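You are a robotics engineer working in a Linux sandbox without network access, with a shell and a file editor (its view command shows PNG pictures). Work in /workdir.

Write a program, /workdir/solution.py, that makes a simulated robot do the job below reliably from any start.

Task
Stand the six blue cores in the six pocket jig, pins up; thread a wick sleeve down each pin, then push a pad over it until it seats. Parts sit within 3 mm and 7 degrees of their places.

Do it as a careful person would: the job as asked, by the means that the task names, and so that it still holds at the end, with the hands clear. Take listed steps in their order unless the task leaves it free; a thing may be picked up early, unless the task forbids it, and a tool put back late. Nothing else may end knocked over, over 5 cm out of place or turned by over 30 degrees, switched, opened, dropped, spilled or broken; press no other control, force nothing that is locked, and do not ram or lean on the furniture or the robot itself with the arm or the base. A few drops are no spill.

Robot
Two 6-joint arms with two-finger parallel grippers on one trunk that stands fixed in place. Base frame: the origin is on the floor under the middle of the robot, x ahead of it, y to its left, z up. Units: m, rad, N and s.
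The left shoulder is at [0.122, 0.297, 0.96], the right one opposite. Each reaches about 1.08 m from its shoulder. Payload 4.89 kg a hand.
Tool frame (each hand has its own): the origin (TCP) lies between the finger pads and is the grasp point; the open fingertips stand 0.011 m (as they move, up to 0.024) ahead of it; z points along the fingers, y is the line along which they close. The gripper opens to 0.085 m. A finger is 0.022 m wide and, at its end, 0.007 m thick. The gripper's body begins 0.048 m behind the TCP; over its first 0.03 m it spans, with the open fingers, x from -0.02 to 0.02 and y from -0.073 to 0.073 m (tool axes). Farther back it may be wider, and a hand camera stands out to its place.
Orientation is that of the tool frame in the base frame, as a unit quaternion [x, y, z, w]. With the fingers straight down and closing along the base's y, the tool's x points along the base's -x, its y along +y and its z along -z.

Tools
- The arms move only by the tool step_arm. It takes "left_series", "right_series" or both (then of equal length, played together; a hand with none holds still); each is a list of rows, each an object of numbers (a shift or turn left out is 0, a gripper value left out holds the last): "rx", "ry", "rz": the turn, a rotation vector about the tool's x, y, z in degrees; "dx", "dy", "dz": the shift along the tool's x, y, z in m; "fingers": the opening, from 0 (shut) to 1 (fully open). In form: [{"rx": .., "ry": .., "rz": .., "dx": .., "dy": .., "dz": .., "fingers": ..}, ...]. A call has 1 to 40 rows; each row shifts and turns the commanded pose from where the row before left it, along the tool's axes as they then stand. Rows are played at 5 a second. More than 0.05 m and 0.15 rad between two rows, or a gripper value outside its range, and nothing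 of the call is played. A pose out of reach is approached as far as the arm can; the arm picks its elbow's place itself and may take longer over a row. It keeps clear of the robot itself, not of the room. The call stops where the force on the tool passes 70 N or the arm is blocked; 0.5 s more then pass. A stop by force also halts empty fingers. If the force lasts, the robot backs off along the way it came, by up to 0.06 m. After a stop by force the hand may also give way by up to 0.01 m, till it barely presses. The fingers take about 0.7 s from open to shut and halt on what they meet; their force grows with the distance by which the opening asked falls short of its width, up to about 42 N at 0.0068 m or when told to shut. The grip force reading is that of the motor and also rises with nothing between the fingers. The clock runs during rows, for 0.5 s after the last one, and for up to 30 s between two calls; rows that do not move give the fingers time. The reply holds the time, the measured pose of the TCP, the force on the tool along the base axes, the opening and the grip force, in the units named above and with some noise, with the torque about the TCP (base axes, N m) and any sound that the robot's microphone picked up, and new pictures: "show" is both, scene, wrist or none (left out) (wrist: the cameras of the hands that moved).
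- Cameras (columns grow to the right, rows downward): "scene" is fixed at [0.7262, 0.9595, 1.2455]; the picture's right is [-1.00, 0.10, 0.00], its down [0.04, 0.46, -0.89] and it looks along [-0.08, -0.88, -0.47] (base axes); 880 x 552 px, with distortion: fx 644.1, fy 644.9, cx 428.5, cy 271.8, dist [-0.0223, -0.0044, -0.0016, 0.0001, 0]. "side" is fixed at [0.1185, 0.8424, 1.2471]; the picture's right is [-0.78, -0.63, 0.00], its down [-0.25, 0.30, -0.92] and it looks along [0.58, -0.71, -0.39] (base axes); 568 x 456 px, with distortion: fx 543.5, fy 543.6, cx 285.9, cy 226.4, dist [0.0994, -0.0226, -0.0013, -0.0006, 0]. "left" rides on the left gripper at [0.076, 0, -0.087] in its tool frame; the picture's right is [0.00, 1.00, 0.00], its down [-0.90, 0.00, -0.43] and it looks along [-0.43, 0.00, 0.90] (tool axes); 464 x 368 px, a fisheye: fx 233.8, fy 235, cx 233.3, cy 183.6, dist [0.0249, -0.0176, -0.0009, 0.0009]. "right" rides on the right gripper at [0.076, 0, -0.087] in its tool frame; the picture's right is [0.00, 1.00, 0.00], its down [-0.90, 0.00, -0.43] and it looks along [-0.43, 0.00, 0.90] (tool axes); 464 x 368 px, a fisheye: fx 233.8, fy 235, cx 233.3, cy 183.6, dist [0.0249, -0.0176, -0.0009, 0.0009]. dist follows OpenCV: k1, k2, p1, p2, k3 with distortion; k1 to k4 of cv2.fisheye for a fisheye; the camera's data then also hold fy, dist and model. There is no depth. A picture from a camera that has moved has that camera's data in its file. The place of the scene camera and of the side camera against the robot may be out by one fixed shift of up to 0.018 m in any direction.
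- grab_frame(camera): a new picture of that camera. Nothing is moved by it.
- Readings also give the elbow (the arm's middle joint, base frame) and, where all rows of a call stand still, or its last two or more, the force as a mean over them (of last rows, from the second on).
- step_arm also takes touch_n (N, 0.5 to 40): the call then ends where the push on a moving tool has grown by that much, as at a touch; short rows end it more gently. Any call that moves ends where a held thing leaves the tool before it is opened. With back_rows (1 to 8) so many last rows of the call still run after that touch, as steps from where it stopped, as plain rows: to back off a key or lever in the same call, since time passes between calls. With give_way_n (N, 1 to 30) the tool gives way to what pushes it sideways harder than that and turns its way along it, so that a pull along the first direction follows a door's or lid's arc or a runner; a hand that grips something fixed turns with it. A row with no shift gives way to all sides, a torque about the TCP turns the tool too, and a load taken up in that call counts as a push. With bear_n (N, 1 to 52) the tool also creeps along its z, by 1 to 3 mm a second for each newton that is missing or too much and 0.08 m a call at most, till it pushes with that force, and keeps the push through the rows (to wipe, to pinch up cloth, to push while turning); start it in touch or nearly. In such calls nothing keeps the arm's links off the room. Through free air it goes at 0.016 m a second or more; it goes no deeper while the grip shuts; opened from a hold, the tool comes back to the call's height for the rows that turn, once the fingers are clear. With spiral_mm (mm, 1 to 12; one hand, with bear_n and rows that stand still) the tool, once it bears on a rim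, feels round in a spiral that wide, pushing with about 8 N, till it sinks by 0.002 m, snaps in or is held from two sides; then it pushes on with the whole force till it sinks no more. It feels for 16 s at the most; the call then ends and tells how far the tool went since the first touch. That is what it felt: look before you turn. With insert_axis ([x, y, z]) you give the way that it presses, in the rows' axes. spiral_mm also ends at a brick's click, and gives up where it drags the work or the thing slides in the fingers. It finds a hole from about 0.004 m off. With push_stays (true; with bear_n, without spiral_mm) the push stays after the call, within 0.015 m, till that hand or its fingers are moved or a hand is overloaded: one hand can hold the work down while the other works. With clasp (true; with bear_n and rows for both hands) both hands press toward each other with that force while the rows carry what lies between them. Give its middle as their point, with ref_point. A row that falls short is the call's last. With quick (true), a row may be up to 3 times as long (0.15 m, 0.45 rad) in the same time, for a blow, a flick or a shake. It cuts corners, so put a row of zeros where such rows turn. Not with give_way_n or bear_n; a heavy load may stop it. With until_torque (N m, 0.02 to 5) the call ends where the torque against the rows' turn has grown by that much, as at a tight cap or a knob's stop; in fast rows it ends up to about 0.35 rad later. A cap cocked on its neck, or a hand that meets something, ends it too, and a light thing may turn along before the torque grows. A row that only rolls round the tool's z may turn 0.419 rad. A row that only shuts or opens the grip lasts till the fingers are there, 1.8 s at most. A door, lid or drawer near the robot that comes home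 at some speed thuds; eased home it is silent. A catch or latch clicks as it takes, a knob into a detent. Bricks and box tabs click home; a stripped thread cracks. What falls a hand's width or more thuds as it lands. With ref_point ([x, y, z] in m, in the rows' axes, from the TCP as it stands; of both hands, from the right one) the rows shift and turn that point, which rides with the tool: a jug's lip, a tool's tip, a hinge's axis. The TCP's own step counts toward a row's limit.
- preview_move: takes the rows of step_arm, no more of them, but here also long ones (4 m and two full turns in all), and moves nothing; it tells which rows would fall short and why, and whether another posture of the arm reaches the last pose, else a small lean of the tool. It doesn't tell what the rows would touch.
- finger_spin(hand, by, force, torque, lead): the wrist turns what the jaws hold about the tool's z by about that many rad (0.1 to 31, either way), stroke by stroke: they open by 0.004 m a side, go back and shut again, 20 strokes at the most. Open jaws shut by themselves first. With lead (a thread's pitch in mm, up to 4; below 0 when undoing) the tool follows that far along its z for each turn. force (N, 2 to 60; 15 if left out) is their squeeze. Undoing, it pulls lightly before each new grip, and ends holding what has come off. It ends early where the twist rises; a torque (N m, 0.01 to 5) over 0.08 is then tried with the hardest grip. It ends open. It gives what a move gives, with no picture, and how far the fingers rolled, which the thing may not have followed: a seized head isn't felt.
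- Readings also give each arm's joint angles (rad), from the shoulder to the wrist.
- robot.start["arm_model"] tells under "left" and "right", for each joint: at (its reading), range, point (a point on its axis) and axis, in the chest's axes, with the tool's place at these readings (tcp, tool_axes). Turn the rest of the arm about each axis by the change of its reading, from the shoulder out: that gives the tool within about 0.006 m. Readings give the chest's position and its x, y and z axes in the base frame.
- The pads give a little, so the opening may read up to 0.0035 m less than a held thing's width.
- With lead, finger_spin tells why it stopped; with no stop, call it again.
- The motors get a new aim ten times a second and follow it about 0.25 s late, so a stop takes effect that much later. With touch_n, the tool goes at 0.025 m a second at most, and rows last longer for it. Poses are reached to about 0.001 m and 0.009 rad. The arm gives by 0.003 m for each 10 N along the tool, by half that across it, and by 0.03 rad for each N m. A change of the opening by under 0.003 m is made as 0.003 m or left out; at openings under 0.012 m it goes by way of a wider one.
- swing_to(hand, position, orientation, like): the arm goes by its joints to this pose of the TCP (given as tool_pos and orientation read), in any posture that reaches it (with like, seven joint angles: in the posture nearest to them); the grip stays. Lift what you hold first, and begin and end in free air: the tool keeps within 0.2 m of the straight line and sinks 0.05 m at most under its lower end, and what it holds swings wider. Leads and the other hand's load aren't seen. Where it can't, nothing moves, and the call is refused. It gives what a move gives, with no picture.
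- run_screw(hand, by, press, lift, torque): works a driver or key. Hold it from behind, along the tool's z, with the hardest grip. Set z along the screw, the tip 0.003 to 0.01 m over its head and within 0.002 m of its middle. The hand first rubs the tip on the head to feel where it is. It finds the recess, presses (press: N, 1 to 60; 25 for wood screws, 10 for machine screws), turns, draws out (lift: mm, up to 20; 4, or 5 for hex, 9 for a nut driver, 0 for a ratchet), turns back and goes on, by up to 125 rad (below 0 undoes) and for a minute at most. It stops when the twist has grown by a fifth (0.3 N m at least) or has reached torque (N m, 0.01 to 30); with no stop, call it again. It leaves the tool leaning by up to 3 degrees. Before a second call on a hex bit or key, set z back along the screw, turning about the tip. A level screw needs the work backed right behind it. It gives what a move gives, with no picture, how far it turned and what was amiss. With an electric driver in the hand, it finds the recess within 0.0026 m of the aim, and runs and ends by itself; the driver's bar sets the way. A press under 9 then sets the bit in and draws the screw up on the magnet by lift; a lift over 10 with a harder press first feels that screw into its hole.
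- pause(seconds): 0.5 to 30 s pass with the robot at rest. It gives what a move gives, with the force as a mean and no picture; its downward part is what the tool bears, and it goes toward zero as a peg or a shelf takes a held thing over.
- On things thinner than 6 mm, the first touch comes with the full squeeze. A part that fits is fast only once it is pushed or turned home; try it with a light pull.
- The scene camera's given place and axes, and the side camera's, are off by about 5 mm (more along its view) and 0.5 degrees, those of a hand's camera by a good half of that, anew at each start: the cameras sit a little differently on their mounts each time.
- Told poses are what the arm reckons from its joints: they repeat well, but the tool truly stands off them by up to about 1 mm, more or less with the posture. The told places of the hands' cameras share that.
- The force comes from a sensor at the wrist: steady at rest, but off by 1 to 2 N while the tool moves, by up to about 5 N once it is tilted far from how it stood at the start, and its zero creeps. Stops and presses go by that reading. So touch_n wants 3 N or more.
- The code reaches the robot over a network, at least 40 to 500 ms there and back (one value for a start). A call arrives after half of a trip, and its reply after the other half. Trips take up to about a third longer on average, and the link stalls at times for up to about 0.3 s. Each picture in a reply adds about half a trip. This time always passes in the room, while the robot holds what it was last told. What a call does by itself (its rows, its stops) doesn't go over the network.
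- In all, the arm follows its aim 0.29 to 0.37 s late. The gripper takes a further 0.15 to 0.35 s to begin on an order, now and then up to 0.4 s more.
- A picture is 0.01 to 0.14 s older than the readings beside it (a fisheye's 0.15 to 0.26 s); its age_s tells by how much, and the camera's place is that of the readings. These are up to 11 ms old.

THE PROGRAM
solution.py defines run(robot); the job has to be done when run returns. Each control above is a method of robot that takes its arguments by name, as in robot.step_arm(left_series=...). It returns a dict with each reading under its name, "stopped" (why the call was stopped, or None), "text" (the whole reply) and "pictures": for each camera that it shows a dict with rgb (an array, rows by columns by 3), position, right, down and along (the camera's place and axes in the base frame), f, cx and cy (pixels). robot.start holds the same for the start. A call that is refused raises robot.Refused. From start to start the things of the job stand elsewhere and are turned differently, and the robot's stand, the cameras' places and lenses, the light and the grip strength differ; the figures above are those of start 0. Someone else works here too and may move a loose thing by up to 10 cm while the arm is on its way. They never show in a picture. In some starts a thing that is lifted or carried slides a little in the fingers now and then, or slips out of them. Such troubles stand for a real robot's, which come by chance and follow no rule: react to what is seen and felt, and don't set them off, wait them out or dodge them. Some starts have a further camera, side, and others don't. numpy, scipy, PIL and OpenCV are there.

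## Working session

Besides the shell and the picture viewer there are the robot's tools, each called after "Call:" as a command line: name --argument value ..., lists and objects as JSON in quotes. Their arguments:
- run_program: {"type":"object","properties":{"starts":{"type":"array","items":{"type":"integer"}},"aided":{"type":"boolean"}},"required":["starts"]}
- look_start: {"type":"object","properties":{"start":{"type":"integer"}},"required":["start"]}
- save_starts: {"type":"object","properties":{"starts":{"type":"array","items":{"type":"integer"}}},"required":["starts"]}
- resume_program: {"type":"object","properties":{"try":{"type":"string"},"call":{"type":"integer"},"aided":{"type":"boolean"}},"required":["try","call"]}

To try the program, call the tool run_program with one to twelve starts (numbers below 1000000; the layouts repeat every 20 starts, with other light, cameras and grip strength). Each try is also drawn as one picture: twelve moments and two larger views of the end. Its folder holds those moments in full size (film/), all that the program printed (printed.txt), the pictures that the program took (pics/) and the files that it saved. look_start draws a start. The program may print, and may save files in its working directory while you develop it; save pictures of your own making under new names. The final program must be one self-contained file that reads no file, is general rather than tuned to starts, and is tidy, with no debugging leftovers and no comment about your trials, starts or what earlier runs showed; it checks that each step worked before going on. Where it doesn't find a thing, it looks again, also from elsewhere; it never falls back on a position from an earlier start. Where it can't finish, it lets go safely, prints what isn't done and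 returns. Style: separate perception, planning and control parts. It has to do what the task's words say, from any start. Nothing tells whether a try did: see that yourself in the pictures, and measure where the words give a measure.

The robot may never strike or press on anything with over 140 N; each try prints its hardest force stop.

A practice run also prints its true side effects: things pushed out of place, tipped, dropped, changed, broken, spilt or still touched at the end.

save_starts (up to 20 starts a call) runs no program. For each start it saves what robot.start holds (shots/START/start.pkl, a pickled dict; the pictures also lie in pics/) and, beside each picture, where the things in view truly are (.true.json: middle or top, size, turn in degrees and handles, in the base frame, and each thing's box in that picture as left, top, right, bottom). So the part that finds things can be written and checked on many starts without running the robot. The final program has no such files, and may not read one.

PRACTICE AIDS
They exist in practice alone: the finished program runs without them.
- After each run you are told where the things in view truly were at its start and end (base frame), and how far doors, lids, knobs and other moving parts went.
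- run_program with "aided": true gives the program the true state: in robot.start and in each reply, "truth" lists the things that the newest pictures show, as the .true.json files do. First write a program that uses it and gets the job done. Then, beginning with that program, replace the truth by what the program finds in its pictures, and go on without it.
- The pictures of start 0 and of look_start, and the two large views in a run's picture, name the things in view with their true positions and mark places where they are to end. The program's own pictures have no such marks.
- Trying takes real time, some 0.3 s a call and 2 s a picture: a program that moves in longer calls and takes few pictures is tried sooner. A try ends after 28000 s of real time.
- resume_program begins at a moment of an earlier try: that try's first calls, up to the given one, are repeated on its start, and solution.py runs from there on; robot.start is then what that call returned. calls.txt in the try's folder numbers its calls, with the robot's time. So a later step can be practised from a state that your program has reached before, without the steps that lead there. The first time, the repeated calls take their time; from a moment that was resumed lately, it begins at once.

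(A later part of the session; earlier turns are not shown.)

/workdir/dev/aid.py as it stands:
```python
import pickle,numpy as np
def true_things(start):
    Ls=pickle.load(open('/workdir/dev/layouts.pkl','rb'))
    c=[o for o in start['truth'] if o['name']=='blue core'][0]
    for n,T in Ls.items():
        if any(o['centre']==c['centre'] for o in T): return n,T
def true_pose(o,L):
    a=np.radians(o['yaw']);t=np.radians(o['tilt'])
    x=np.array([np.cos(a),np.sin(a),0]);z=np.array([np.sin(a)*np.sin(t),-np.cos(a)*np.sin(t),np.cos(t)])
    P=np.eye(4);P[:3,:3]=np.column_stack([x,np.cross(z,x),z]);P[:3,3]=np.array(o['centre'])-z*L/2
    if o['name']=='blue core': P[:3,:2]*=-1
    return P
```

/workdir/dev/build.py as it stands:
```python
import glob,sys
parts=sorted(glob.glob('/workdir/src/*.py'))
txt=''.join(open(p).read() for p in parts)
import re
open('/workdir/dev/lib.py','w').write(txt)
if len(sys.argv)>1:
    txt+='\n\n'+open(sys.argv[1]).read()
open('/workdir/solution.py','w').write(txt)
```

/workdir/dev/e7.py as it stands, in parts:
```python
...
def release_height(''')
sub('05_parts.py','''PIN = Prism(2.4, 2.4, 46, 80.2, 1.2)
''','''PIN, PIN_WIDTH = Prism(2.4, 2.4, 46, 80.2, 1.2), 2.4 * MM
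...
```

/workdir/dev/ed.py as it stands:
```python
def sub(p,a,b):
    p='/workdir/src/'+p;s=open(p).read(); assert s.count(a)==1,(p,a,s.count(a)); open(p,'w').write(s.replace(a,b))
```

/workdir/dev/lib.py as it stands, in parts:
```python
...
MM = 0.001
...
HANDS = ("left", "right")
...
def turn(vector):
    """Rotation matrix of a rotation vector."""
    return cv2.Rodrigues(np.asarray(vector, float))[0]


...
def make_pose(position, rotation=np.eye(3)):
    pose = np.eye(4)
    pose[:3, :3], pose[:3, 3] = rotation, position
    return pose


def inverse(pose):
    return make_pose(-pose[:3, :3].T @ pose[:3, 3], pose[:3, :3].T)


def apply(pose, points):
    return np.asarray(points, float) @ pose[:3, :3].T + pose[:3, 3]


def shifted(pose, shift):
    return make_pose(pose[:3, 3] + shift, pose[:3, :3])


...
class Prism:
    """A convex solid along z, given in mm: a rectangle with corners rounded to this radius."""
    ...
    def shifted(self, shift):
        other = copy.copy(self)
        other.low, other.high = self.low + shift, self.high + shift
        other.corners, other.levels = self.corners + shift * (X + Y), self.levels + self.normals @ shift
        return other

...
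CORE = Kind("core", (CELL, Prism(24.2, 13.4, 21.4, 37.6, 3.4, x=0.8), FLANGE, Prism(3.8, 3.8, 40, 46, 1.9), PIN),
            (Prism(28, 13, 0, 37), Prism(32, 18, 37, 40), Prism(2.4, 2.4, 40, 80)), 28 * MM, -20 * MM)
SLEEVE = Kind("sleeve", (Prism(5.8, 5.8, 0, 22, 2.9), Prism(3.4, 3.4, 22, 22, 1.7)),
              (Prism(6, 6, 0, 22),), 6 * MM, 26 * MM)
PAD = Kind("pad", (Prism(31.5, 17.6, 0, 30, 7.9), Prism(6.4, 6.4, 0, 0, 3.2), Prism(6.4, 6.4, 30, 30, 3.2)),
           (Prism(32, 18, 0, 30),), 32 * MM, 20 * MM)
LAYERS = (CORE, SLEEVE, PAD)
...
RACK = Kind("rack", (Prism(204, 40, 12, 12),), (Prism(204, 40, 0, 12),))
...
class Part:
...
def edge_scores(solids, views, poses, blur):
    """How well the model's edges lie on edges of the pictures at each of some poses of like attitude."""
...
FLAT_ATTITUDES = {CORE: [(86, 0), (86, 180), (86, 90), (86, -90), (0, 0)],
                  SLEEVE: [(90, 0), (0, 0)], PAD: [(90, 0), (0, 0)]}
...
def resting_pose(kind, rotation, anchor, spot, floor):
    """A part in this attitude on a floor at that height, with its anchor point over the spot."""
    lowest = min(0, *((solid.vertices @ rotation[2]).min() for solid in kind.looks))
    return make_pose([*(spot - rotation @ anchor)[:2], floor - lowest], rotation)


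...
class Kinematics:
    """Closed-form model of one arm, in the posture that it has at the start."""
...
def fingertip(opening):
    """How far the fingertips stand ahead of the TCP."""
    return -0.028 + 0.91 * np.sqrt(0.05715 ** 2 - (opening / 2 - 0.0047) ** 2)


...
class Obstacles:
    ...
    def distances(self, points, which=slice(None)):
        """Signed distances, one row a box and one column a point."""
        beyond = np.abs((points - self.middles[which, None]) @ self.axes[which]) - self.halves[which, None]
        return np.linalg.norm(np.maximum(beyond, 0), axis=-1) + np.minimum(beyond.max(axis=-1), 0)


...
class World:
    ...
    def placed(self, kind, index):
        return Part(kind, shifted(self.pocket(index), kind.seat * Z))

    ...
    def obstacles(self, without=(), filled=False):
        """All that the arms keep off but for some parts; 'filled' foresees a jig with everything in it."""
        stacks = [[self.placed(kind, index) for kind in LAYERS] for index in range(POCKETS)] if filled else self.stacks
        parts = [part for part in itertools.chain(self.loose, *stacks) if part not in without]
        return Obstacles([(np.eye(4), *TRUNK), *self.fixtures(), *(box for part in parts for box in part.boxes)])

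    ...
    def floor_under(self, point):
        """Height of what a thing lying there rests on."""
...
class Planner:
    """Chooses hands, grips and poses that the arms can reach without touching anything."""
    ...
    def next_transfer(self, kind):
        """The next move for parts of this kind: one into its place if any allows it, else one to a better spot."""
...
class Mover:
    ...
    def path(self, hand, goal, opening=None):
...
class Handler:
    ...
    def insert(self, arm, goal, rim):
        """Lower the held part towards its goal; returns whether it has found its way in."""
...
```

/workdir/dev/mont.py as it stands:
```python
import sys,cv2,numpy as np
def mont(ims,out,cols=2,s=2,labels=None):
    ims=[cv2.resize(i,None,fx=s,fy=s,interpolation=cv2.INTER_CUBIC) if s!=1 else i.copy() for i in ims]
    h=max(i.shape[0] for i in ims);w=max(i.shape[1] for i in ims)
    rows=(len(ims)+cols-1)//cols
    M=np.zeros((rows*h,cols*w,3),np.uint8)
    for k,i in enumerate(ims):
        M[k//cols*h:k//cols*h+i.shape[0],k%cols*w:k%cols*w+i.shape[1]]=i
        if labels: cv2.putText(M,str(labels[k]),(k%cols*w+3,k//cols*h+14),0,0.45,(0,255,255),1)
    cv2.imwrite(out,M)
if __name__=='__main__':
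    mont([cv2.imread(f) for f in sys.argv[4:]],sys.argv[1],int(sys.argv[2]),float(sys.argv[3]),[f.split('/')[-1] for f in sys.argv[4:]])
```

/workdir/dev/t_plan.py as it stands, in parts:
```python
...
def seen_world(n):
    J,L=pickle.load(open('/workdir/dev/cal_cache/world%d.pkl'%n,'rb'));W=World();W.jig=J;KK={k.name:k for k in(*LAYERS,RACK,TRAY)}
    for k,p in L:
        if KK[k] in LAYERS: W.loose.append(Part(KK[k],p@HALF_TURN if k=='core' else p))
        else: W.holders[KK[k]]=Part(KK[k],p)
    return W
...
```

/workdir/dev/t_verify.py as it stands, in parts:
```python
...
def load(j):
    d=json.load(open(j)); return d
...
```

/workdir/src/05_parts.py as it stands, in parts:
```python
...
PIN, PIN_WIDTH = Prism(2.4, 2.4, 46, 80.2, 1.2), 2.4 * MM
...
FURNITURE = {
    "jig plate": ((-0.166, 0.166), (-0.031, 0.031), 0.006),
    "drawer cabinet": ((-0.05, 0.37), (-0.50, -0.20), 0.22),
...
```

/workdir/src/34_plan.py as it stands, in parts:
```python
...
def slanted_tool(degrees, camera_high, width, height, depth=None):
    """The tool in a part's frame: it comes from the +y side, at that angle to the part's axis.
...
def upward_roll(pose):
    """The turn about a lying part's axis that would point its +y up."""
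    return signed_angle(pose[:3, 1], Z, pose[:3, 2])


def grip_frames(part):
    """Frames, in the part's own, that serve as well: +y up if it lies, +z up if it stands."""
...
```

```bash
cd /workdir/runs; python3 ../dev/mont.py /tmp/m.png 3 1 026_start522/pics/{225_right,230_right,233_right,236_right,244_left,298_left,299_left,300_left,327_left}.png
```

```text
(no output)
```

View /tmp/m.png

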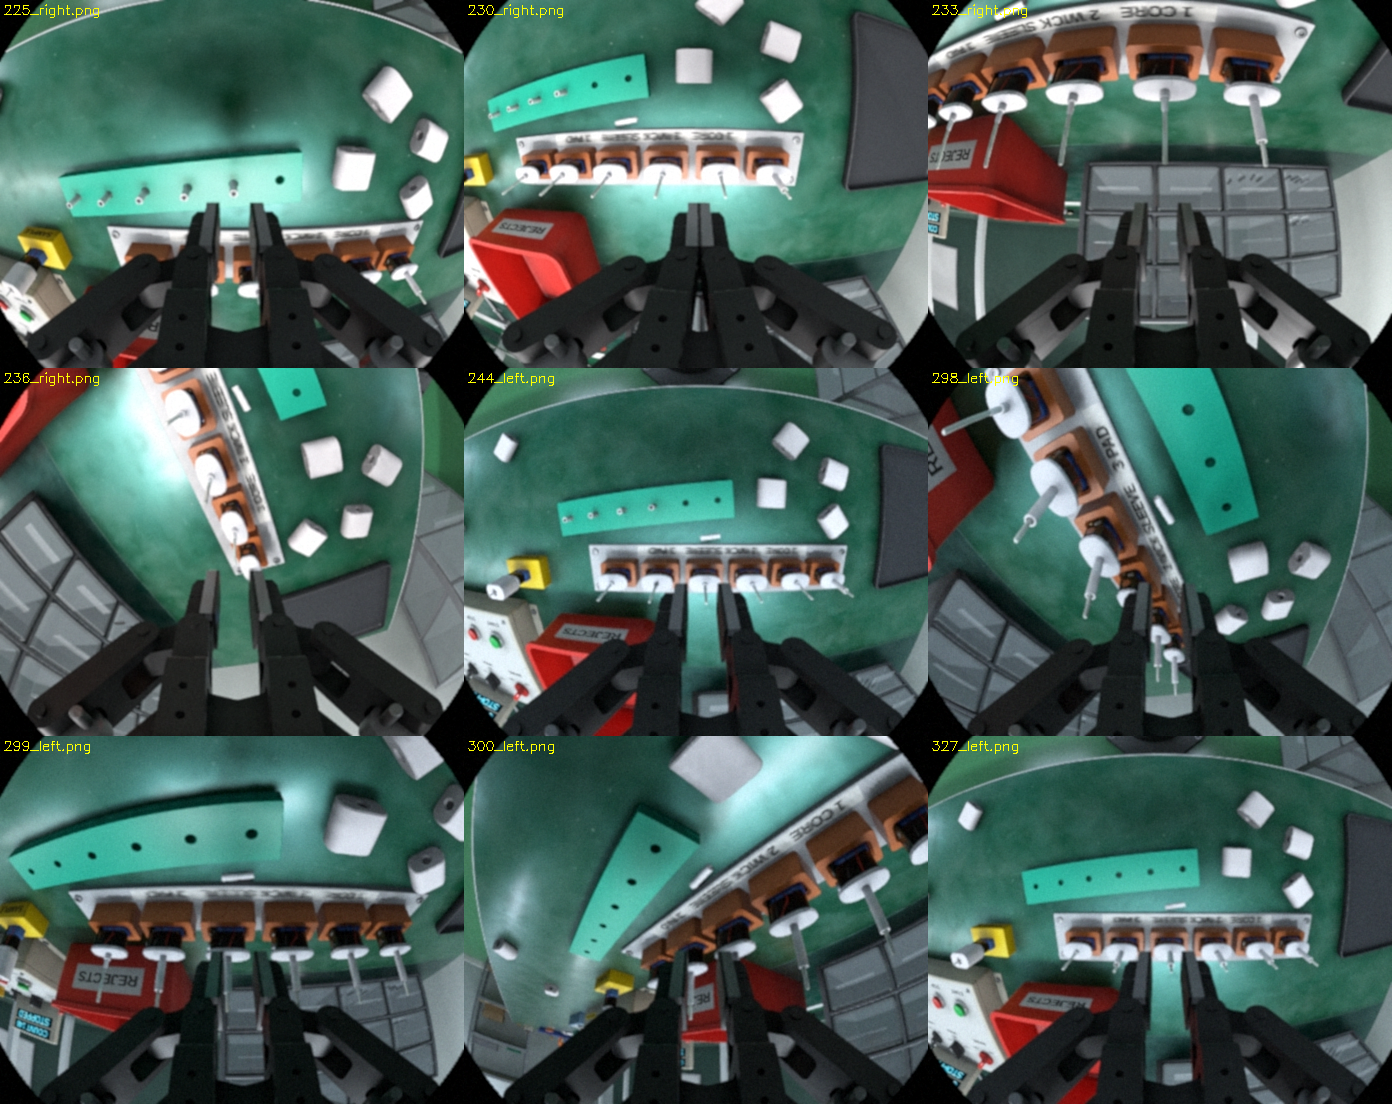

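```bash
cd /workdir/dev; cat t_recov.py; echo ------; cat t_plan.py | head -60; echo -----; cat exp_job.py; echo ----; cat ../src/01_trace.py; cat ed.py
```

```text
from t_core import *
def plan(s,tmin,fix=()):
    G=[(g,W) for g,W in groups(R+s) if g[0].time>tmin];g,W=G[0]
    st=pickle.load(open(R+s+'/log.pkl','rb'))['start'];P=Planner(W,{h:Kinematics(st,h) for h in HANDS})
    O=[Overhead(g,W.jig,W.furniture()+W.seated(),14*MM)]
    W.loose=[p for p in W.loose if p.kind is not CORE];W.loose+=find_loose(CORE,O,g,W.floor_under,W.loose)
    for p in W.parts(CORE):
        t0=time.time();S=close_views(R+s,p.middle,tmin)
        if S: p.pose,sup=fit_closely(p,S[0],W.floor_under(p.middle))
        print(s,(p.middle*1000).round(),S and round(sup,2),'roll %.0f'%np.degrees(upward_roll(p.pose)),'%.1fs'%(time.time()-t0))
    while W.waiting(CORE):
        t0=time.time();T=P.next_transfer(CORE)
        if not T: print('  none','%.1fs'%(time.time()-t0));break
        g=T.grasp;print('  ',g.hand,T.pocket,'w',g.width*1000,g.opening*1000,'z',g.pose[:3,2],'tip',apply(g.tool,fingertip(g.width)*Z)*1000,'goal',apply(inverse(W.bench),Part(CORE,T.goal).middle)*1000,'roll %.0f'%np.degrees(upward_roll(T.goal)),'toolz',(T.goal@g.tool)[:3,2],'%.1fs'%(time.time()-t0))
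        if T.pocket is None:
            g.part.pose=T.goal;f=grip_frames(g.part)[0];g.part.pose=T.goal@make_pose(0,turn(Z*upward_roll(T.goal@f)));g.part.pose[2,3]=W.bench[2,3]+0.0065
        else: W.loose.remove(g.part);W.stacks[T.pocket].append(W.placed(CORE,T.pocket))
for s,t in (('2',520),('7',400),('10',500),('12',900)): plan(s,t)
------
import sys,time;sys.path.insert(0,'/workdir/dev')
from data import *
from aid import *
Ls=pickle.load(open('/workdir/dev/layouts.pkl','rb'))
K={'blue core':CORE,'long wick sleeve':SLEEVE,'bored pad':PAD}
def world_of(n):
    J={h:c[2] for h,c in pickle.load(open(survey_dir(n)+'/log.pkl','rb'))['cal'].items()};j=np.round(J['left'][:3,3]/0.01)*0.01;j[2]=0.786
    W=World();W.jig=jig_pose(j,np.pi/2)
    W.loose=[Part(K[o['name']],true_pose(o,K[o['name']].length)) for o in Ls[n] if o['name'] in K]
    C=sorted([p for p in W.loose if p.kind is CORE],key=lambda p:p.pose[0,2])
    mid=np.mean([p.middle for p in C],0);a=np.arctan2(*(np.mean([p.middle for p in C[:3]],0)-mid)[1::-1])
    W.holders['tray']=Part(TRAY,make_pose([*mid[:2],0.76],turn(Z*a)))
    S=[p for p in W.loose if p.kind is SLEEVE];mid=np.mean([p.middle for p in S],0)
    W.holders['rack']=Part(RACK,make_pose([*mid[:2],0.76],S[0].pose[:3,:3]))
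    return W
def seen_world(n):
    J,L=pickle.load(open('/workdir/dev/cal_cache/world%d.pkl'%n,'rb'));W=World();W.jig=J;KK={k.name:k for k in(*LAYERS,RACK,TRAY)}
    for k,p in L:
        if KK[k] in LAYERS: W.loose.append(Part(KK[k],p@HALF_TURN if k=='core' else p))
        else: W.holders[KK[k]]=Part(KK[k],p)
    return W
if __name__=='__main__':
  for n in map(int,sys.argv[1:]) if len(sys.argv)>1 else range(20):
    W=seen_world(n);st=pickle.load(open('shots/%d/start.pkl'%n,'rb'));kin={h:Kinematics(st,h) for h in HANDS}
    P=Planner(W,kin);line=[];t0=time.time()
    pads=[p for p in W.loose if p.kind is PAD]
    for p in pads:
        if not P.seating(p,range(6),W.obstacles(pads,True)):
            T=P.shifting(p,range(6));line.append('early%s:%s'%((apply(inverse(W.bench),p.middle)*1000).round()[:2],T and (T.grasp.hand[0],round(T.grasp.width*1000),np.degrees(T.grasp.skew),(T.grasp.pose[:3,2]).round(2),round((T.grasp.opening-T.grasp.width)*500,1),(apply(inverse(W.bench),Part(PAD,T.goal).middle)*1000).round()[:2])))
            if T: p.pose=T.goal
    for kind in LAYERS:
      line.append('|')
      while W.waiting(kind):
        C=sorted([p for p in W.loose if p.kind is kind],key=lambda p:-p.middle[1])
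        T=P.next_transfer(kind)
        if T is None: line.append('STUCK%s'%[(apply(inverse(W.bench),p.middle)*1000).round() for p in C]);break
        g=T.grasp;p=g.part;lean=np.degrees(np.arccos(abs(g.tool[2,2])))
        tool=T.goal@inverse(T.held);above=shifted(tool,Z*(0.04 if T.pocket is None else ENTRY_HEIGHT[kind]-(T.goal[2,3]-W.jig[2,3])))
        W.loose.remove(p);path=plan_path(Body(kin[g.hand],g.width,Part(kind,T.held),0.3),shifted(g.pose,Z*HOVER),above,W.transit_obstacles());W.loose.append(p)
        line.append('%s%s:%d%s%s%s'%(g.hand[0],('U%s%d'%((apply(inverse(W.bench),T.goal[:3,3])*100).round()[:2].astype(int),np.degrees(np.arctan2(tool[1,2],tool[0,2]))) if T.goal[2,2]>0.7 else 'S') if T.pocket is None else '%d%s'%(T.pocket,'WRONG'*int(kind is CORE and T.goal[1,0]<0)),round(lean),'h' if tool[2,0]>0.05 else '','!'*(int(g.opening-g.width<0.008)+int(g.opening-g.width<0.006)),'' if path else 'NOPATH'))
        if T.pocket is None: p.pose=T.goal
        else: W.loose.remove(p);W.stacks[T.pocket].append(Part(kind,W.pocket(T.pocket)@make_pose(Z*kind.seat)))
    pr=[P.over_pocket(i,0.05,0.008,[(0,),(180,)],HANDS) for i in range(6)]
    sq=[P.over_pocket(i,0.038,0.034,[(y+60,y) for y in(90,-90)],HANDS) for i in range(6)]
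    f=lambda o:'-' if o is None else o[0][0]+'%d'%round(np.degrees(np.arccos(-o[1][0][2,2])))
    print(n,W.jig[0,3].round(2),' '.join(line),'NOPRESS'*(None in pr+sq),'%.0fs'%(time.time()-t0),flush=True)
-----
def run(robot):
    import pickle, traceback, time
    TRACE['file'] = open('trace.txt', 'w')
    job = Job(robot)
    step = job.mover.arms['left'].link.step
    def snap():
        W = job.world
        return dict(jig=W.jig, loose=[(p.kind.name, p.pose, p.inspected) for p in W.loose], holders=[(p.kind.name, p.pose) for p in W.holders.values()],
                    stacks=[[(p.kind.name, p.pose, p.inspected) for p in s] for s in W.stacks], load={h: a.load and (a.load.kind.name, a.load.pose.copy()) for h, a in job.mover.arms.items()}, active=job.mover.active)
    states = {}
    def logged(**k):
        states[TRACE['count']] = snap()
        return step(**k)
    job.mover.arms['left'].link.step = logged
    try:
        job.run()
    except Exception:
        trace('CRASH', traceback.format_exc())
        print(traceback.format_exc()[-600:])
    finally:
        trace('END cpu', time.process_time(), 'pictures', len(TRACE['views']))
        pickle.dump(dict(views=TRACE['views'], states=states, start={k: v for k, v in robot.start.items() if k != 'truth'},
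                         cal={h: (a.mount.nominal, a.mount.correction, job.world.jig) for h, a in job.mover.arms.items()}), open('log.pkl', 'wb'))
----

np.set_printoptions(suppress=True, precision=2, linewidth=200)
TRACE = {"file": None, "calls": None, "time": 0.0, "views": [], "count": 0, "truth": None, "reply": None}
TRUE_NAMES = {"core": "blue core", "sleeve": "long wick sleeve", "pad": "bored pad"}


def trace(*items):
    items = [round(float(i), 2) if isinstance(i, (float, np.floating)) else i for i in items]
    print("%.1f #%d" % (TRACE["time"], TRACE["count"]), *items, file=TRACE["file"], flush=True)


def trace_tag(*items):
    TRACE["tag"] = " ".join(map(str, items))


def trace_stock(world):
    for part in world.loose:
        trace("stock", part.kind.name, apply(inverse(world.bench), part.middle) * 1000)


def trace_view(arm):
    r = arm.link.readings
    TRACE["views"].append((TRACE["time"], arm.name, TRACE.get("tag"), r["pictures"][arm.name], arm.opening, r.get("truth")))


def truth_off(kind, pose):
    """True middle less the believed one (mm), the true yaw and tilt."""
    middle = apply(pose, Z * kind.length / 2)
    things = [o for o in TRACE["truth"] or [] if o["name"] == TRUE_NAMES[kind.name]]
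    if not things:
        return "T:none"
    o = min(things, key=lambda o: np.linalg.norm(np.array(o["centre"]) - middle))
    yaw, tilt = np.degrees(np.arctan2(pose[1, 0], pose[0, 0])), np.degrees(np.arccos(np.clip(pose[2, 2], -1, 1)))
    return "T:%s yaw %.0f/%.0f tilt %.0f/%.0f" % (((np.array(o["centre"]) - middle) * 1000).round(1), o["yaw"], yaw, o["tilt"], tilt)


def trace_call(arguments, reply):
    TRACE["time"] = reply["time"]
    TRACE["count"] += 1
    if reply.get("pictures"):
        TRACE["truth"] = reply.get("truth")
    extra = [l for l in reply["text"].split("\n") if not any(l.startswith(k + ":") for k in reply) and not l.startswith(("left joints", "right joints", "stopped in row"))]
    if TRACE["calls"] is None:
        TRACE["calls"] = open("moves.txt", "w")
    for hand in HANDS:
        rows = arguments.get(hand + "_series")
        if rows:
            options = {k: v for k, v in arguments.items() if "series" not in k}
            print(TRACE["count"], reply["time"], hand, len(rows), [round(r["fingers"] * 85, 1) for r in rows if "fingers" in r], options, np.array(reply[hand + "_tool_pos"]) * 1000, reply[hand + "_ft_force"], reply[hand + "_width"], reply[hand + "_gripper_force"], (reply["stopped"] or "")[:70], extra, file=TRACE["calls"], flush=True)
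    if extra:
        trace("  reply:", extra)
def sub(p,a,b):
    p='/workdir/src/'+p;s=open(p).read(); assert s.count(a)==1,(p,a,s.count(a)); open(p,'w').write(s.replace(a,b))
```

```bash
cd /workdir/runs; ls 026_start521/pics/3[0-3]*png | xargs -n1 basename | tr '\n' ' ' | sed 's/.png//g'; echo; ls 025_start416/pics/44[0-9]*png | xargs -n1 basename | tr '\n' ' '; cat ../src/34_plan.py | sed -n 1,120p | grep -n "crosswise" 
```

```text
300_right 301_right 303_right 307_right 308_right 316_right 320_right 322_right 326_right 328_right 329_right 330_right 331_right 332_right 333_right 334_right 335_right 337_left 338_left 339_left 
441_left.png 442_left.png 444_left.png 449_left.png 
```

```bash
cd /workdir/runs; python3 ../dev/mont.py /tmp/m.png 3 1 026_start521/pics/{316,320,322,326,331,333}_right.png 025_start416/pics/{441,442,444}_left.png
```

```text
(no output)
```

View /tmp/m.png

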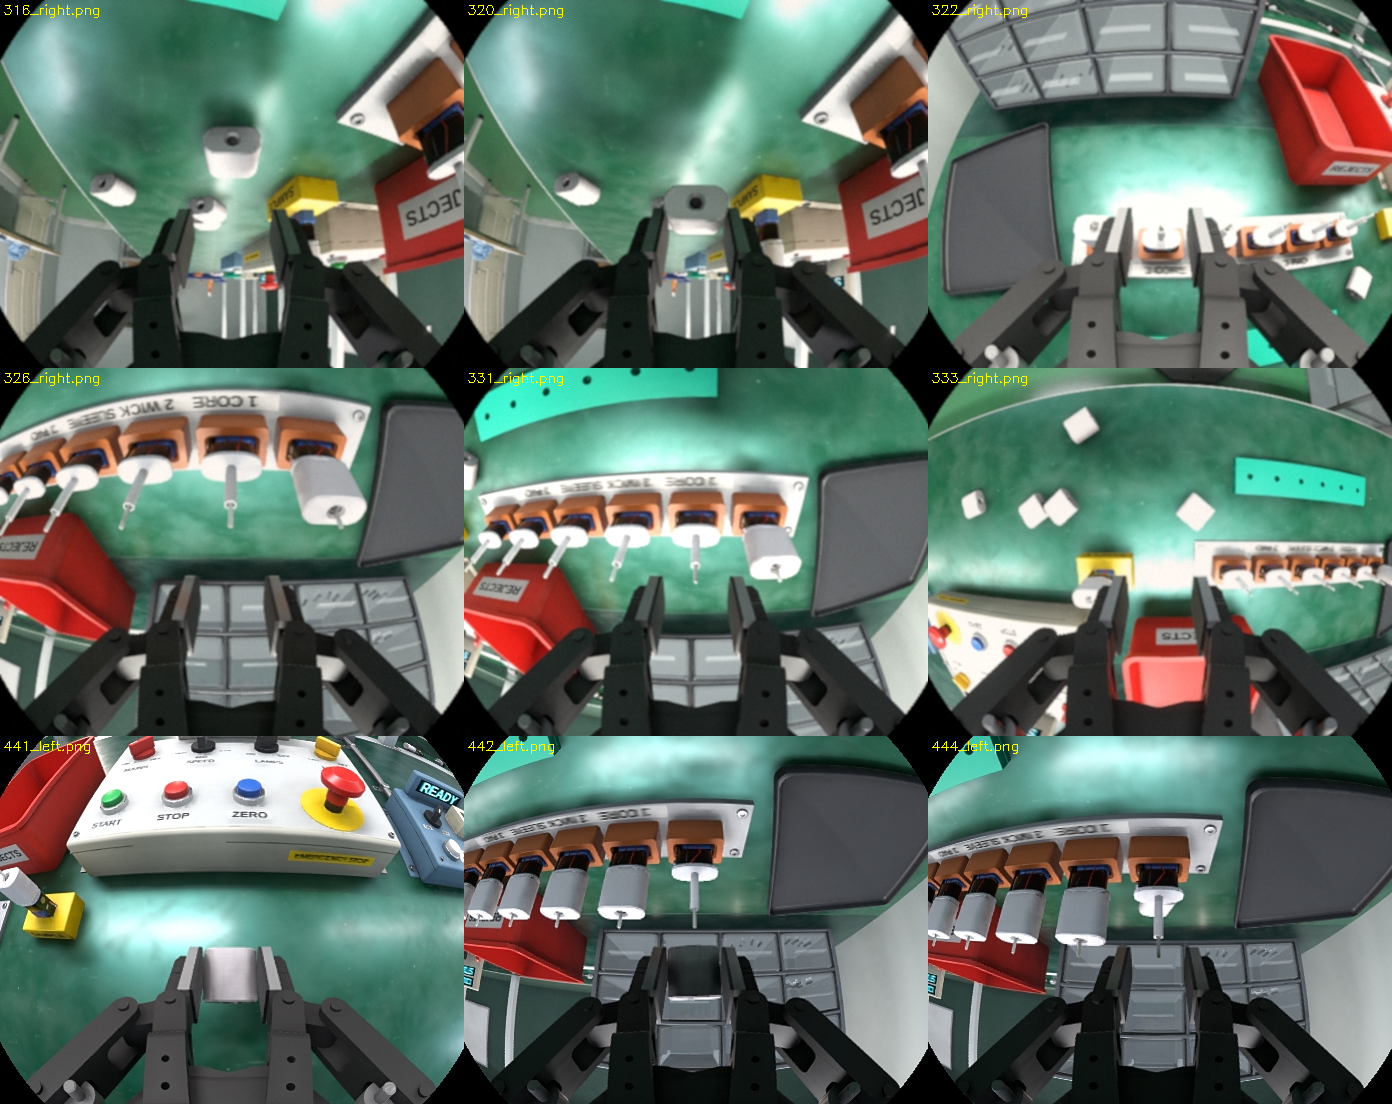

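```bash
cd /workdir; cat > dev/t_hem.py <<'EOF'
import sys,time;sys.path.insert(0,'/workdir/dev')
from t_plan import *
def setup(n,kind,rng):
    W=seen_world(n);st=pickle.load(open('shots/%d/start.pkl'%n,'rb'));P=Planner(W,{h:Kinematics(st,h) for h in HANDS})
    free=rng.integers(6);L=LAYERS.index(kind)
    W.loose=[p for p in W.loose if LAYERS.index(p.kind)>L]
    W.stacks=[[W.placed(k,i) for k in LAYERS[:L+(i!=free)]] for i in range(6)]
    return W,P
def sample(W,kind,rng,hug):
    obs=W.obstacles()
    while True:
        spot=apply(W.bench,[rng.uniform(-0.3,0.3),rng.uniform(-0.07,0.16),0]);yaw=rng.uniform(0,2*np.pi)
        if hug:
            c=rng.integers(4);gap=rng.uniform(0,0.006)+kind.width/2;s=rng.choice([-1,1])
            F,half,lim=[(W.bench,0.031,0.15),(W.bench,0.031,0.15),(W.bench,0.014,0.14),(W.holders[RACK].pose,0.02,0.1)][c]
            spot=apply(F,[rng.uniform(-lim,lim),s*(half+gap),0]);yaw=np.arctan2(F[1,0],F[0,0])+np.pi/2+rng.normal()*0.08
        fl=W.floor_under(spot)
        R=turn(Z*yaw)@turn(X*np.radians(FLAT_ATTITUDES[kind][0][0]))
        p=Part(kind,resting_pose(kind,R,kind.length/2*Z,spot,fl))
        pts=apply(p.pose,np.vstack([s.vertices for s in kind.looks]))
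        if obs.distances(pts).min()>-0.0002: return p
if __name__=='__main__':
    kind={'s':SLEEVE,'p':PAD,'c':CORE}[sys.argv[1]];hug=int(sys.argv[2]);rng=np.random.default_rng(int(sys.argv[4]) if len(sys.argv)>4 else 0);bad=0;N=int(sys.argv[3]);ways={}
    for k in range(N):
        n=k%20;W,P=setup(n,kind,rng);p=sample(W,kind,rng,hug);W.loose.append(p);t0=time.time();T=P.next_transfer(kind)
        key='none' if T is None else 'direct' if T.pocket is not None else 'w%d'%round(T.grasp.width*1000);ways[key]=ways.get(key,0)+1
        if T is None:
            loc=inverse(W.bench)@p.pose;r=apply(inverse(W.holders[RACK].pose),p.middle)
            print(n,'at',(apply(inverse(W.bench),p.middle)*1000).round(),'axis %.0f'%(np.degrees(np.arctan2(loc[1,2],loc[0,2]))%180),'rack',(r[:2]*1000).round(),'%.0fs'%(time.time()-t0),flush=True)
    print(sys.argv[1:],ways)
EOF
(timeout 560 python3 dev/t_hem.py s 0 160 > /tmp/h0.txt 2>&1 & timeout 560 python3 dev/t_hem.py s 1 40 > /tmp/h1.txt 2>&1; wait); cat /tmp/h0.txt; tail -45 /tmp/h1.txt
```

```text
1 at [190. -69.   3.] axis 129 rack [ 205. -176.] 0s
2 at [138. -30.   9.] axis 131 rack [ 222. -122.] 0s
7 at [200. 111.   7.] axis 86 rack [199.  -4.] 0s
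8 at [-246.   63.    3.] axis 107 rack [208.  42.] 0s
9 at [103. -24.   9.] axis 159 rack [-89. 143.] 0s
13 at [ 18. 111.   3.] axis 149 rack [  2. -28.] 0s
14 at [137. 143.   3.] axis 168 rack [-46. -30.] 0s
15 at [274. -36.   3.] axis 170 rack [ 237. -174.] 0s
18 at [-34. 144.   3.] axis 15 rack [26. 35.] 0s
2 at [-93.  29.   9.] axis 168 rack [ -3. -42.] 0s
6 at [-213.   23.    3.] axis 147 rack [-213.  -91.] 0s
8 at [-294.   14.   31.] axis 28 rack [254.  94.] 0s
9 at [92. -7. 29.] axis 73 rack [-72. 131.] 0s
10 at [-72.  29.   9.] axis 176 rack [-71. -86.] 0s
12 at [218. 133.   7.] axis 4 rack [177.  -9.] 0s
14 at [275. 143.   7.] axis 89 rack [-174.  -82.] 0s
16 at [246.  59.   7.] axis 28 rack [-313.   34.] 0s
0 at [-187.   85.    3.] axis 71 rack [-199.  -12.] 0s
1 at [47. 69.  3.] axis 166 rack [ 63. -37.] 0s
2 at [-67. -56.   3.] axis 81 rack [  16. -129.] 0s
4 at [-224.  -53.    3.] axis 25 rack [221. 160.] 0s
5 at [221.  76.   7.] axis 179 rack [-245.   -6.] 0s
6 at [104.   3.  29.] axis 76 rack [ 103. -112.] 0s
7 at [185.  42.   7.] axis 176 rack [185. -72.] 0s
14 at [-56. -70.   3.] axis 88 rack [ 50. 242.] 0s
18 at [121.  -2.  29.] axis 96 rack [ 178. -116.] 0s
0 at [-14.  29.   9.] axis 153 rack [-34. -88.] 0s
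1 at [ 52. -42.   3.] axis 156 rack [  68. -147.] 0s
5 at [-90. -31.   9.] axis 141 rack [ 41. 154.] 0s
7 at [136.  -6.  29.] axis 68 rack [ 135. -120.] 0s
13 at [-152.   62.    3.] axis 142 rack [162.  46.] 0s
17 at [-146.  -53.    3.] axis 6 rack [163. 205.] 0s
1 at [-276.  -25.   31.] axis 160 rack [-260. -128.] 0s
3 at [202. 104.   3.] axis 69 rack [-206.   12.] 0s
4 at [-248.   28.    3.] axis 143 rack [249.  80.] 0s
11 at [46. 53.  3.] axis 62 rack [ 89. -32.] 0s
15 at [ 19. 123.   3.] axis 175 rack [19. 33.] 0s
4 at [105.  58.   3.] axis 139 rack [-104.   37.] 0s
6 at [-70.  60.   3.] axis 175 rack [-71. -55.] 0s
9 at [-10. -28.   9.] axis 170 rack [ 18. 181.] 0s
10 at [276.  69.   3.] axis 5 rack [277. -45.] 0s
1 at [41. 75.  3.] axis 142 rack [ 57. -31.] 0s
2 at [-210.  -42.    3.] axis 27 rack [-125. -103.] 0s
6 at [ 53. -40.   3.] axis 30 rack [  52. -155.] 0s
10 at [94. 88.  3.] axis 31 rack [ 95. -26.] 0s
12 at [-44.  73.   3.] axis 136 rack [-90. -34.] 0s
15 at [-166.  104.    3.] axis 42 rack [-166.   51.] 0s
17 at [-110.   17.    9.] axis 178 rack [136. 131.] 0s
18 at [193. -30.   3.] axis 127 rack [ 250. -145.] 0s
19 at [233. -53.   7.] axis 3 rack [ 241. -150.] 0s
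1 at [-123.   27.    9.] axis 166 rack [-107.  -77.] 0s
3 at [-283.   83.    3.] axis 79 rack [269. 116.] 0s
4 at [177.   6.   3.] axis 88 rack [-177.   86.] 0s
8 at [-43. 123.   3.] axis 5 rack [ 10. -30.] 0s
9 at [131.  22.   9.] axis 180 rack [-101.   91.] 0s
19 at [-51. -28.   9.] axis 101 rack [ -42. -115.] 0s
['s', '0', '160'] {'direct': 98, 'none': 56, 'w6': 6}
0 at [30. 22.  9.] axis 4 rack [   9. -100.] 0s
1 at [-131.  -22.    9.] axis 174 rack [-115. -126.] 0s
2 at [-113.  -37.    3.] axis 177 rack [ -28. -106.] 0s
3 at [56. 40.  3.] axis 1 rack [-73. 100.] 0s
4 at [ -4. -20.   9.] axis 179 rack [  3. 119.] 0s
5 at [-49. -38.   3.] axis 1 rack [ -0. 154.] 0s
6 at [-51.  87.   3.] axis 0 rack [-52. -28.] 0s
7 at [-54.  87.   3.] axis 177 rack [-54. -28.] 0s
8 at [-90.  36.   3.] axis 6 rack [52. 60.] 0s
9 at [-32. 142.   3.] axis 171 rack [91. 26.] 0s
10 at [57. 88.  3.] axis 178 rack [ 57. -26.] 0s
11 at [128. -38.   3.] axis 8 rack [ 170. -125.] 0s
12 at [117.  35.   3.] axis 177 rack [ 65. -93.] 0s
13 at [12. 36.  3.] axis 4 rack [-4. 47.] 0s
14 at [164.  75.   3.] axis 157 rack [-97.  23.] 0s
15 at [-82. -39.   3.] axis 173 rack [-113. -106.] 0s
16 at [ 89. -19.   9.] axis 180 rack [-159.  118.] 0s
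17 at [-106.   39.    3.] axis 2 rack [135. 108.] 0s
18 at [-86.  80.   3.] axis 6 rack [-27. -28.] 0s
19 at [102.  18.   9.] axis 1 rack [112. -75.] 0s
0 at [-69. -39.   3.] axis 8 rack [ -96. -149.] 0s
1 at [-89.  19.   9.] axis 0 rack [-73. -85.] 0s
2 at [-147.   94.    3.] axis 4 rack [-51.  27.] 0s
3 at [ 17. -22.   9.] axis 178 rack [-45. 168.] 0s
4 at [-148.  -40.    3.] axis 179 rack [146. 144.] 0s
5 at [ 44. 129.   3.] axis 167 rack [-61. -27.] 0s
6 at [-31. -21.   9.] axis 174 rack [ -32. -136.] 0s
7 at [ 83. 140.   3.] axis 179 rack [83. 26.] 0s
8 at [-36.  64.   3.] axis 174 rack [-1. 28.] 0s
9 at [ 87. -37.   3.] axis 175 rack [-77. 161.] 0s
10 at [130.  23.   9.] axis 176 rack [130. -91.] 0s
11 at [-130.  112.    3.] axis 9 rack [-87.  28.] 0s
12 at [113. -37.   3.] axis 5 rack [  52. -164.] 0s
13 at [-77. -22.   9.] axis 11 rack [ 75. 117.] 0s
14 at [106. -34.   3.] axis 179 rack [-85. 146.] 0s
15 at [144.  37.   3.] axis 176 rack [124. -77.] 0s
16 at [-58. -22.   9.] axis 179 rack [-12. 128.] 0s
17 at [ 59. 154.   3.] axis 176 rack [-14. -26.] 0s
18 at [23. 22.  9.] axis 1 rack [ 81. -89.] 0s
19 at [ 86. 120.   3.] axis 173 rack [99. 28.] 0s
['s', '1', '40'] {'none': 40}
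```

```bash
cd /workdir; (timeout 570 python3 dev/t_hem.py p 0 140 > /tmp/h0.txt 2>&1 & timeout 570 python3 dev/t_hem.py c 0 100 > /tmp/h1.txt 2>&1; wait); cat /tmp/h0.txt; cat /tmp/h1.txt
```

```text
0 at [-209.  -24.    9.] axis 156 rack [-233. -118.] 15s
4 at [-208.  -18.    9.] axis 163 rack [207. 124.] 17s
['p', '0', '140'] {'w30': 21, 'direct': 109, 'w32': 8, 'none': 2}
4 at [-132.  -26.   15.] axis 130 rack [131. 130.] 0s
14 at [194.  87.   9.] axis 121 rack [-121.    1.] 0s
4 at [-79.  62.   9.] axis 23 rack [81. 39.] 1s
7 at [-185.  -43.    9.] axis 2 rack [-185. -158.] 0s
19 at [41. 75. 21.] axis 142 rack [ 53. -16.] 1s
0 at [-210.  -42.    9.] axis 28 rack [-237. -136.] 0s
['c', '0', '100'] {'w28': 21, 'w2': 19, 'direct': 54, 'none': 6}
```

```bash
cd /workdir; sed -n 1,60p dev/t_lost.py | head -50; cat dev/data.py | head -60; ls runs | grep 023
```

```text
from data import *
from mont import mont
def groups(r,tags=('search',)):
    d=pickle.load(open(r+'/log.pkl','rb'));V,M,J=load(r)
    cnt={float(l.split()[1]):int(l.split()[0]) for l in open(r+'/moves.txt')}
    out=[];cur=None
    for v in V:
        if v.tag.split()[0] in tags:
            if cur is None: cur=[];out.append(cur)
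            cur.append(v)
        else: cur=None
    res=[]
    for g in out:
        st=d['states'][cnt[g[-1].time]-1];W=World();W.jig=st['jig'];KK={k.name:k for k in(*LAYERS,RACK,TRAY)}
        W.loose=[Part(KK[k],p,i) for k,p,i in st['loose']];W.holders={KK[k]:Part(KK[k],p) for k,p in st['holders']}
        W.stacks=[[Part(KK[k],p,i) for k,p,i in s] for s in st['stacks']]
        res.append((g,W))
    return res
if __name__=='__main__':
    G=groups('/workdir/runs/018_start13');print([len(g) for g,W in G])
    g,W=G[1];ims=[]
    for h in (3,15):
        o=Overhead(g,W.jig,W.furniture()+W.seated(),h*MM)
        rgb=np.dstack([o.mean(lambda c:c[...,k],0)[0] for k in (2,1,0)])
        ims.append(np.clip(rgb,0,255).astype(np.uint8)[::-1,::-1].copy())
    mont(ims,'/tmp/a.png',1,1.6)
import pickle,sys,glob,json
sys.path.insert(0,'/workdir/dev')
from lib import *
def survey_dir(n):
    return sorted(glob.glob('/workdir/runs/00[789]_start%d'%n))[-1]
def load(path,cal=True):
    d=pickle.load(open(path+'/log.pkl','rb'))
    M={}
    for h,(nom,cor,J) in d['cal'].items():
        M[h]=Mount(nom,cor if cal else np.eye(4),cal)
    V=[]
    for t,h,tag,pic,op,truth in d['views']:
        v=View(pic,M[h],op);v.tag=tag;v.hand=h;v.time=t;v.truth=truth;V.append(v)
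    return V,M,{h:c[2] for h,c in d['cal'].items()}
def truth0(n):
    out={}
    for f in glob.glob('/workdir/shots/%d/**/*.true.json'%n,recursive=True):
        t=json.load(open(f))
        for o in (t if isinstance(t,list) else t['things']):
            out[(o['name'],tuple(o.get('centre',o.get('top'))))]=o
    return list(out.values())
def bgr(v): return np.clip(v.rgb[...,::-1],0,255).astype(np.uint8).copy()
import lib,copy
lib.trace=lambda *a:None
def recal(path):
    V,M,J=load(path,False);J2={}
    for h in HANDS:
        J2[h]=calibrate([v for v in V if v.hand==h and v.tag=='cal'],J[h]);M[h].calibrated=True
    for v in V: v._clear=None
    return V,M,J2
def overlay(v,items,centre=None,half=50,s=5):
    c=v.project(items[0][1][:3,3] if centre is None else centre);x0,y0=(np.rint(c)-half).astype(int)
    im=cv2.copyMakeBorder(bgr(v),300,300,300,300,0)[max(y0+300,0):y0+300+2*half,max(x0+300,0):x0+300+2*half]
    if im.shape[:2]!=(2*half,2*half): return np.zeros((2*half*s,2*half*s,3),np.uint8)
    im=cv2.resize(im,None,fx=s,fy=s,interpolation=cv2.INTER_CUBIC)
    for k,(solids,pose) in enumerate(items):
        p,_,_=outline(solids,v,pose)
        if len(p)==0: continue
        for q in (v.project(apply(pose,p))-[x0,y0]+0.5)*s-0.5: cv2.circle(im,tuple(np.rint(q*4).astype(int)),4,[(0,0,255),(0,255,255),(255,0,255)][k%3],-1,cv2.LINE_AA,2)
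    return im
from aid import true_pose
NAME={'core':'blue core','sleeve':'long wick sleeve','pad':'bored pad'}
KIND={'core':CORE,'sleeve':SLEEVE,'pad':PAD}
def truths(v,kind): return [true_pose(o,kind.length) for o in v.truth or [] if o['name']==NAME[kind.name]]
def nearest_true(v,kind,p):
    T=truths(v,kind)
    return min(T,key=lambda P:np.linalg.norm(Part(kind,P).middle-p)) if T else None
def free6(P,kind,s=0.005,a=0.1): return motions(Part(kind,P).middle,np.eye(3)*s,np.eye(3)*a)
023_start300
023_start301
023_start306
023_start307
023_start308
023_start309
023_start310
023_start312
023_start314
023_start316
```

```bash
cd /workdir; cat > /tmp/pl.py <<'EOF'
import sys;sys.path.insert(0,'/workdir/dev')
from data import *
for r in ('023_start300','023_start306','023_start309','023_start312','023_start316'):
    V,M,J=load('/workdir/runs/'+r)
    cal=[v for v in V if v.tag and v.tag.split()[0]=='cal']
    out=[]
    for h in HANDS:
        vs=[v for v in cal if v.hand==h];jig=J[h]
        best=[]
        for w in np.arange(56,66,0.5):
            for top in (5,6,7):
                s=[Prism(330,w,top,top)]
                best.append((edge_scores(s,vs,[shifted(jig,-0.026*Z)],0.8)[0],w,top))
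        out.append(np.round(max(best),2))
        best=[(edge_scores([Prism(l,out[-1][1],6,6)],vs,[shifted(jig,-0.026*Z)],0.8)[0],l) for l in np.arange(320,340,1.)]
        out.append(max(best)[1])
    print(r,out)
EOF
python3 /tmp/pl.py; grep -n "def shifting_grips" -A22 src/34_plan.py
```

```text
023_start300 [array([ 0.7, 60. ,  5. ]), np.float64(325.0), array([ 0.7, 60. ,  6. ]), np.float64(324.0)]
023_start306 [array([ 0.69, 59.5 ,  7.  ]), np.float64(325.0), array([ 0.74, 60.  ,  5.  ]), np.float64(325.0)]
023_start309 [array([ 0.68, 59.5 ,  6.  ]), np.float64(325.0), array([ 0.71, 59.5 ,  5.  ]), np.float64(325.0)]
023_start312 [array([ 0.7, 60. ,  5. ]), np.float64(324.0), array([ 0.67, 60.  ,  5.  ]), np.float64(324.0)]
023_start316 [array([ 0.69, 59.5 ,  6.  ]), np.float64(325.0), array([ 0.72, 60.  ,  5.  ]), np.float64(323.0)]
164:def shifting_grips(part):
165-    """Grips that only serve to lay a part elsewhere, the steepest first: the tool in its frame, and the width."""
166-    crosswise = make_pose(PAD.length / 2 * Z, turn(Y * np.pi / 2)) @ make_pose(-PAD.length / 2 * Z)
167-    ways = [(np.eye(4), part.kind.width)]
168-    if part.kind is PAD and not part.upright:
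169-        ways.append((crosswise, PAD.length))
170-    leans = (90, 80, 100, 70, 110, 60, 120, 50, 130, 42, 138)
171-    if part.upright:
172-        leans = (35, 45) if part.kind is CORE else (0, 15, 30)
173-    rises, asides = {CORE: ((0, 2), [0]), SLEEVE: ([0], [0]), PAD: ((0, 2.5, 5), (0, 5, -5))}[part.kind]
174-    frame, (up, along) = grip_frames(part)[0], (Z, 0 * Y) if part.upright else (Y, Z)
175-    for rise, aside, lean, (way, width), camera_high in itertools.product(rises, asides, leans, ways, (False, True)):
176-        yield frame @ way @ shifted(body_grip(part, lean, camera_high), (rise * up + aside * along) * MM), width
177-    if part.kind is CORE and not part.upright:      # the pin gives a hold however the core is rolled or hemmed in
178-        swings, heights, leans = (0, 20, -20), (59, 70), (90, 75, 105, 60, 120)
179-        for swing, height, lean, camera_high in itertools.product(swings, heights, leans, (False, True)):
180-            roll = make_pose(0, turn(Z * (upward_roll(part.pose) + np.radians(swing))))
181-            yield roll @ slanted_tool(lean, camera_high, PIN_WIDTH, height, 5), PIN_WIDTH
182-
183-
184-def layings(part, spot, upright):
185-    """Ways to set a part down on a spot, each as it is let go and as it then settles.
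186-
```

```bash
cd /workdir/dev; cat > /tmp/e.py <<'EOF'
from ed import sub
sub('34_plan.py','''    rises, asides = {CORE: ((0, 2), [0]), SLEEVE: ([0], [0]), PAD: ((0, 2.5, 5), (0, 5, -5))}[part.kind]
''','''    rises = {CORE: (0, 2), SLEEVE: [0], PAD: (0, 2.5, 5)}[part.kind]
    asides = {CORE: [0], SLEEVE: (0, 7, -7, 13, -13), PAD: (0, 5, -5)}[part.kind]
''')
sub('34_plan.py','''    if part.kind is CORE and not part.upright:      # the pin gives a hold however the core is rolled or hemmed in
        swings, heights, leans = (0, 20, -20), (59, 70), (90, 75, 105, 60, 120)
        for swing, height, lean, camera_high in itertools.product(swings, heights, leans, (False, True)):
            roll = make_pose(0, turn(Z * (upward_roll(part.pose) + np.radians(swing))))
            yield roll @ slanted_tool(lean, camera_high, PIN_WIDTH, height, 5), PIN_WIDTH
''','''    if part.kind is not PAD and not part.upright:
        yield from pin_grips(part) if part.kind is CORE else end_grips(part)
''')
sub('34_plan.py','''def shifting_grips(part):
''','''def pin_grips(core):
    """Grips on a lying core's pin, which gives a hold however the core is rolled or hemmed in."""
    swings, heights, leans = (0, 20, -20), (59, 70), (90, 75, 105, 60, 120)
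    for swing, height, lean, camera_high in itertools.product(swings, heights, leans, (False, True)):
        roll = make_pose(0, turn(Z * (upward_roll(core.pose) + np.radians(swing))))
        yield roll @ slanted_tool(lean, camera_high, PIN_WIDTH, height, 5), PIN_WIDTH


def end_grips(sleeve):
    """Grips on a lying sleeve's two ends, for where no finger fits beside it; the fingers' corners will do."""
    middle = grip_frames(sleeve)[0] @ make_pose(SLEEVE.length / 2 * Z)
    for aside, lean, side in itertools.product((0, 5, -5, 8, -8, 9.3, -9.3), (0, 10, -10, 20, -20), (1, -1)):
        axes = turn(Z * np.radians(lean)) @ np.column_stack([side * X, side * Z, -Y])
        yield middle @ make_pose(axes @ [aside * MM, 0, 2 * MM - fingertip(SLEEVE.length)], axes), SLEEVE.length


def shifting_grips(part):
''')
sub('05_parts.py','((-0.166, 0.166), (-0.031, 0.031), 0.006)','((-0.163, 0.163), (-0.03, 0.03), 0.006)')
EOF
PYTHONPATH=. python3 /tmp/e.py; python3 build.py exp_job.py; cd ..; sed -i 's/0.031,0.15),(W.bench,0.031/0.030,0.15),(W.bench,0.030/' dev/t_hem.py
(timeout 560 python3 dev/t_hem.py s 0 160 > /tmp/h0.txt 2>&1 & timeout 560 python3 dev/t_hem.py s 1 80 > /tmp/h1.txt 2>&1; wait); cat /tmp/h0.txt; tail -45 /tmp/h1.txt
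```

```text
1 at [190. -69.   3.] axis 129 rack [ 205. -176.] 1s
9 at [103. -24.   9.] axis 159 rack [-89. 143.] 1s
13 at [ 18. 111.   3.] axis 149 rack [  2. -28.] 1s
9 at [92. -7. 29.] axis 73 rack [-72. 131.] 1s
0 at [-187.   85.    3.] axis 71 rack [-199.  -12.] 1s
4 at [-224.  -53.    3.] axis 25 rack [221. 160.] 1s
5 at [221.  76.   7.] axis 179 rack [-245.   -6.] 1s
0 at [-14.  29.   9.] axis 153 rack [-34. -88.] 1s
7 at [-103.  -30.    9.] axis 63 rack [-103. -144.] 1s
17 at [-146.  -53.    3.] axis 6 rack [163. 205.] 1s
1 at [-276.  -25.   31.] axis 160 rack [-260. -128.] 1s
9 at [-10. -28.   9.] axis 170 rack [ 18. 181.] 0s
1 at [41. 75.  3.] axis 142 rack [ 57. -31.] 1s
2 at [-210.  -42.    3.] axis 27 rack [-125. -103.] 1s
7 at [ 53. -40.   3.] axis 30 rack [  53. -155.] 1s
11 at [-296.   96.    3.] axis 64 rack [-253.   14.] 1s
0 at [-255.  -68.    3.] axis 106 rack [-284. -156.] 0s
1 at [-60. 153.   3.] axis 26 rack [-42.  49.] 1s
8 at [-43. 123.   3.] axis 5 rack [ 10. -30.] 1s
18 at [-137.   60.    3.] axis 53 rack [-79. -47.] 1s
19 at [-145.  -13.    9.] axis 98 rack [-136.  -97.] 1s
['s', '0', '160'] {'direct': 95, 'none': 21, 'w6': 15, 'w22': 29}
9 at [-32. 142.   3.] axis 171 rack [91. 26.] 1s
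0 at [-69. -38.   3.] axis 8 rack [ -96. -148.] 1s
6 at [-31. -21.   9.] axis 174 rack [ -32. -136.] 1s
13 at [-77. -22.   9.] axis 11 rack [ 75. 117.] 1s
2 at [-90.  35.   3.] axis 179 rack [  1. -37.] 1s
6 at [ -7. -22.   9.] axis 180 rack [  -7. -137.] 1s
2 at [-91.  97.   3.] axis 12 rack [ 6. 25.] 1s
8 at [-49. -22.   9.] axis 9 rack [  7. 114.] 1s
14 at [-79. -19.   9.] axis 171 rack [ 91. 204.] 1s
18 at [-89.  21.   9.] axis 3 rack [-31. -87.] 1s
19 at [58. 19.  9.] axis 174 rack [ 68. -72.] 1s
['s', '1', '80'] {'w22': 69, 'none': 11}
```

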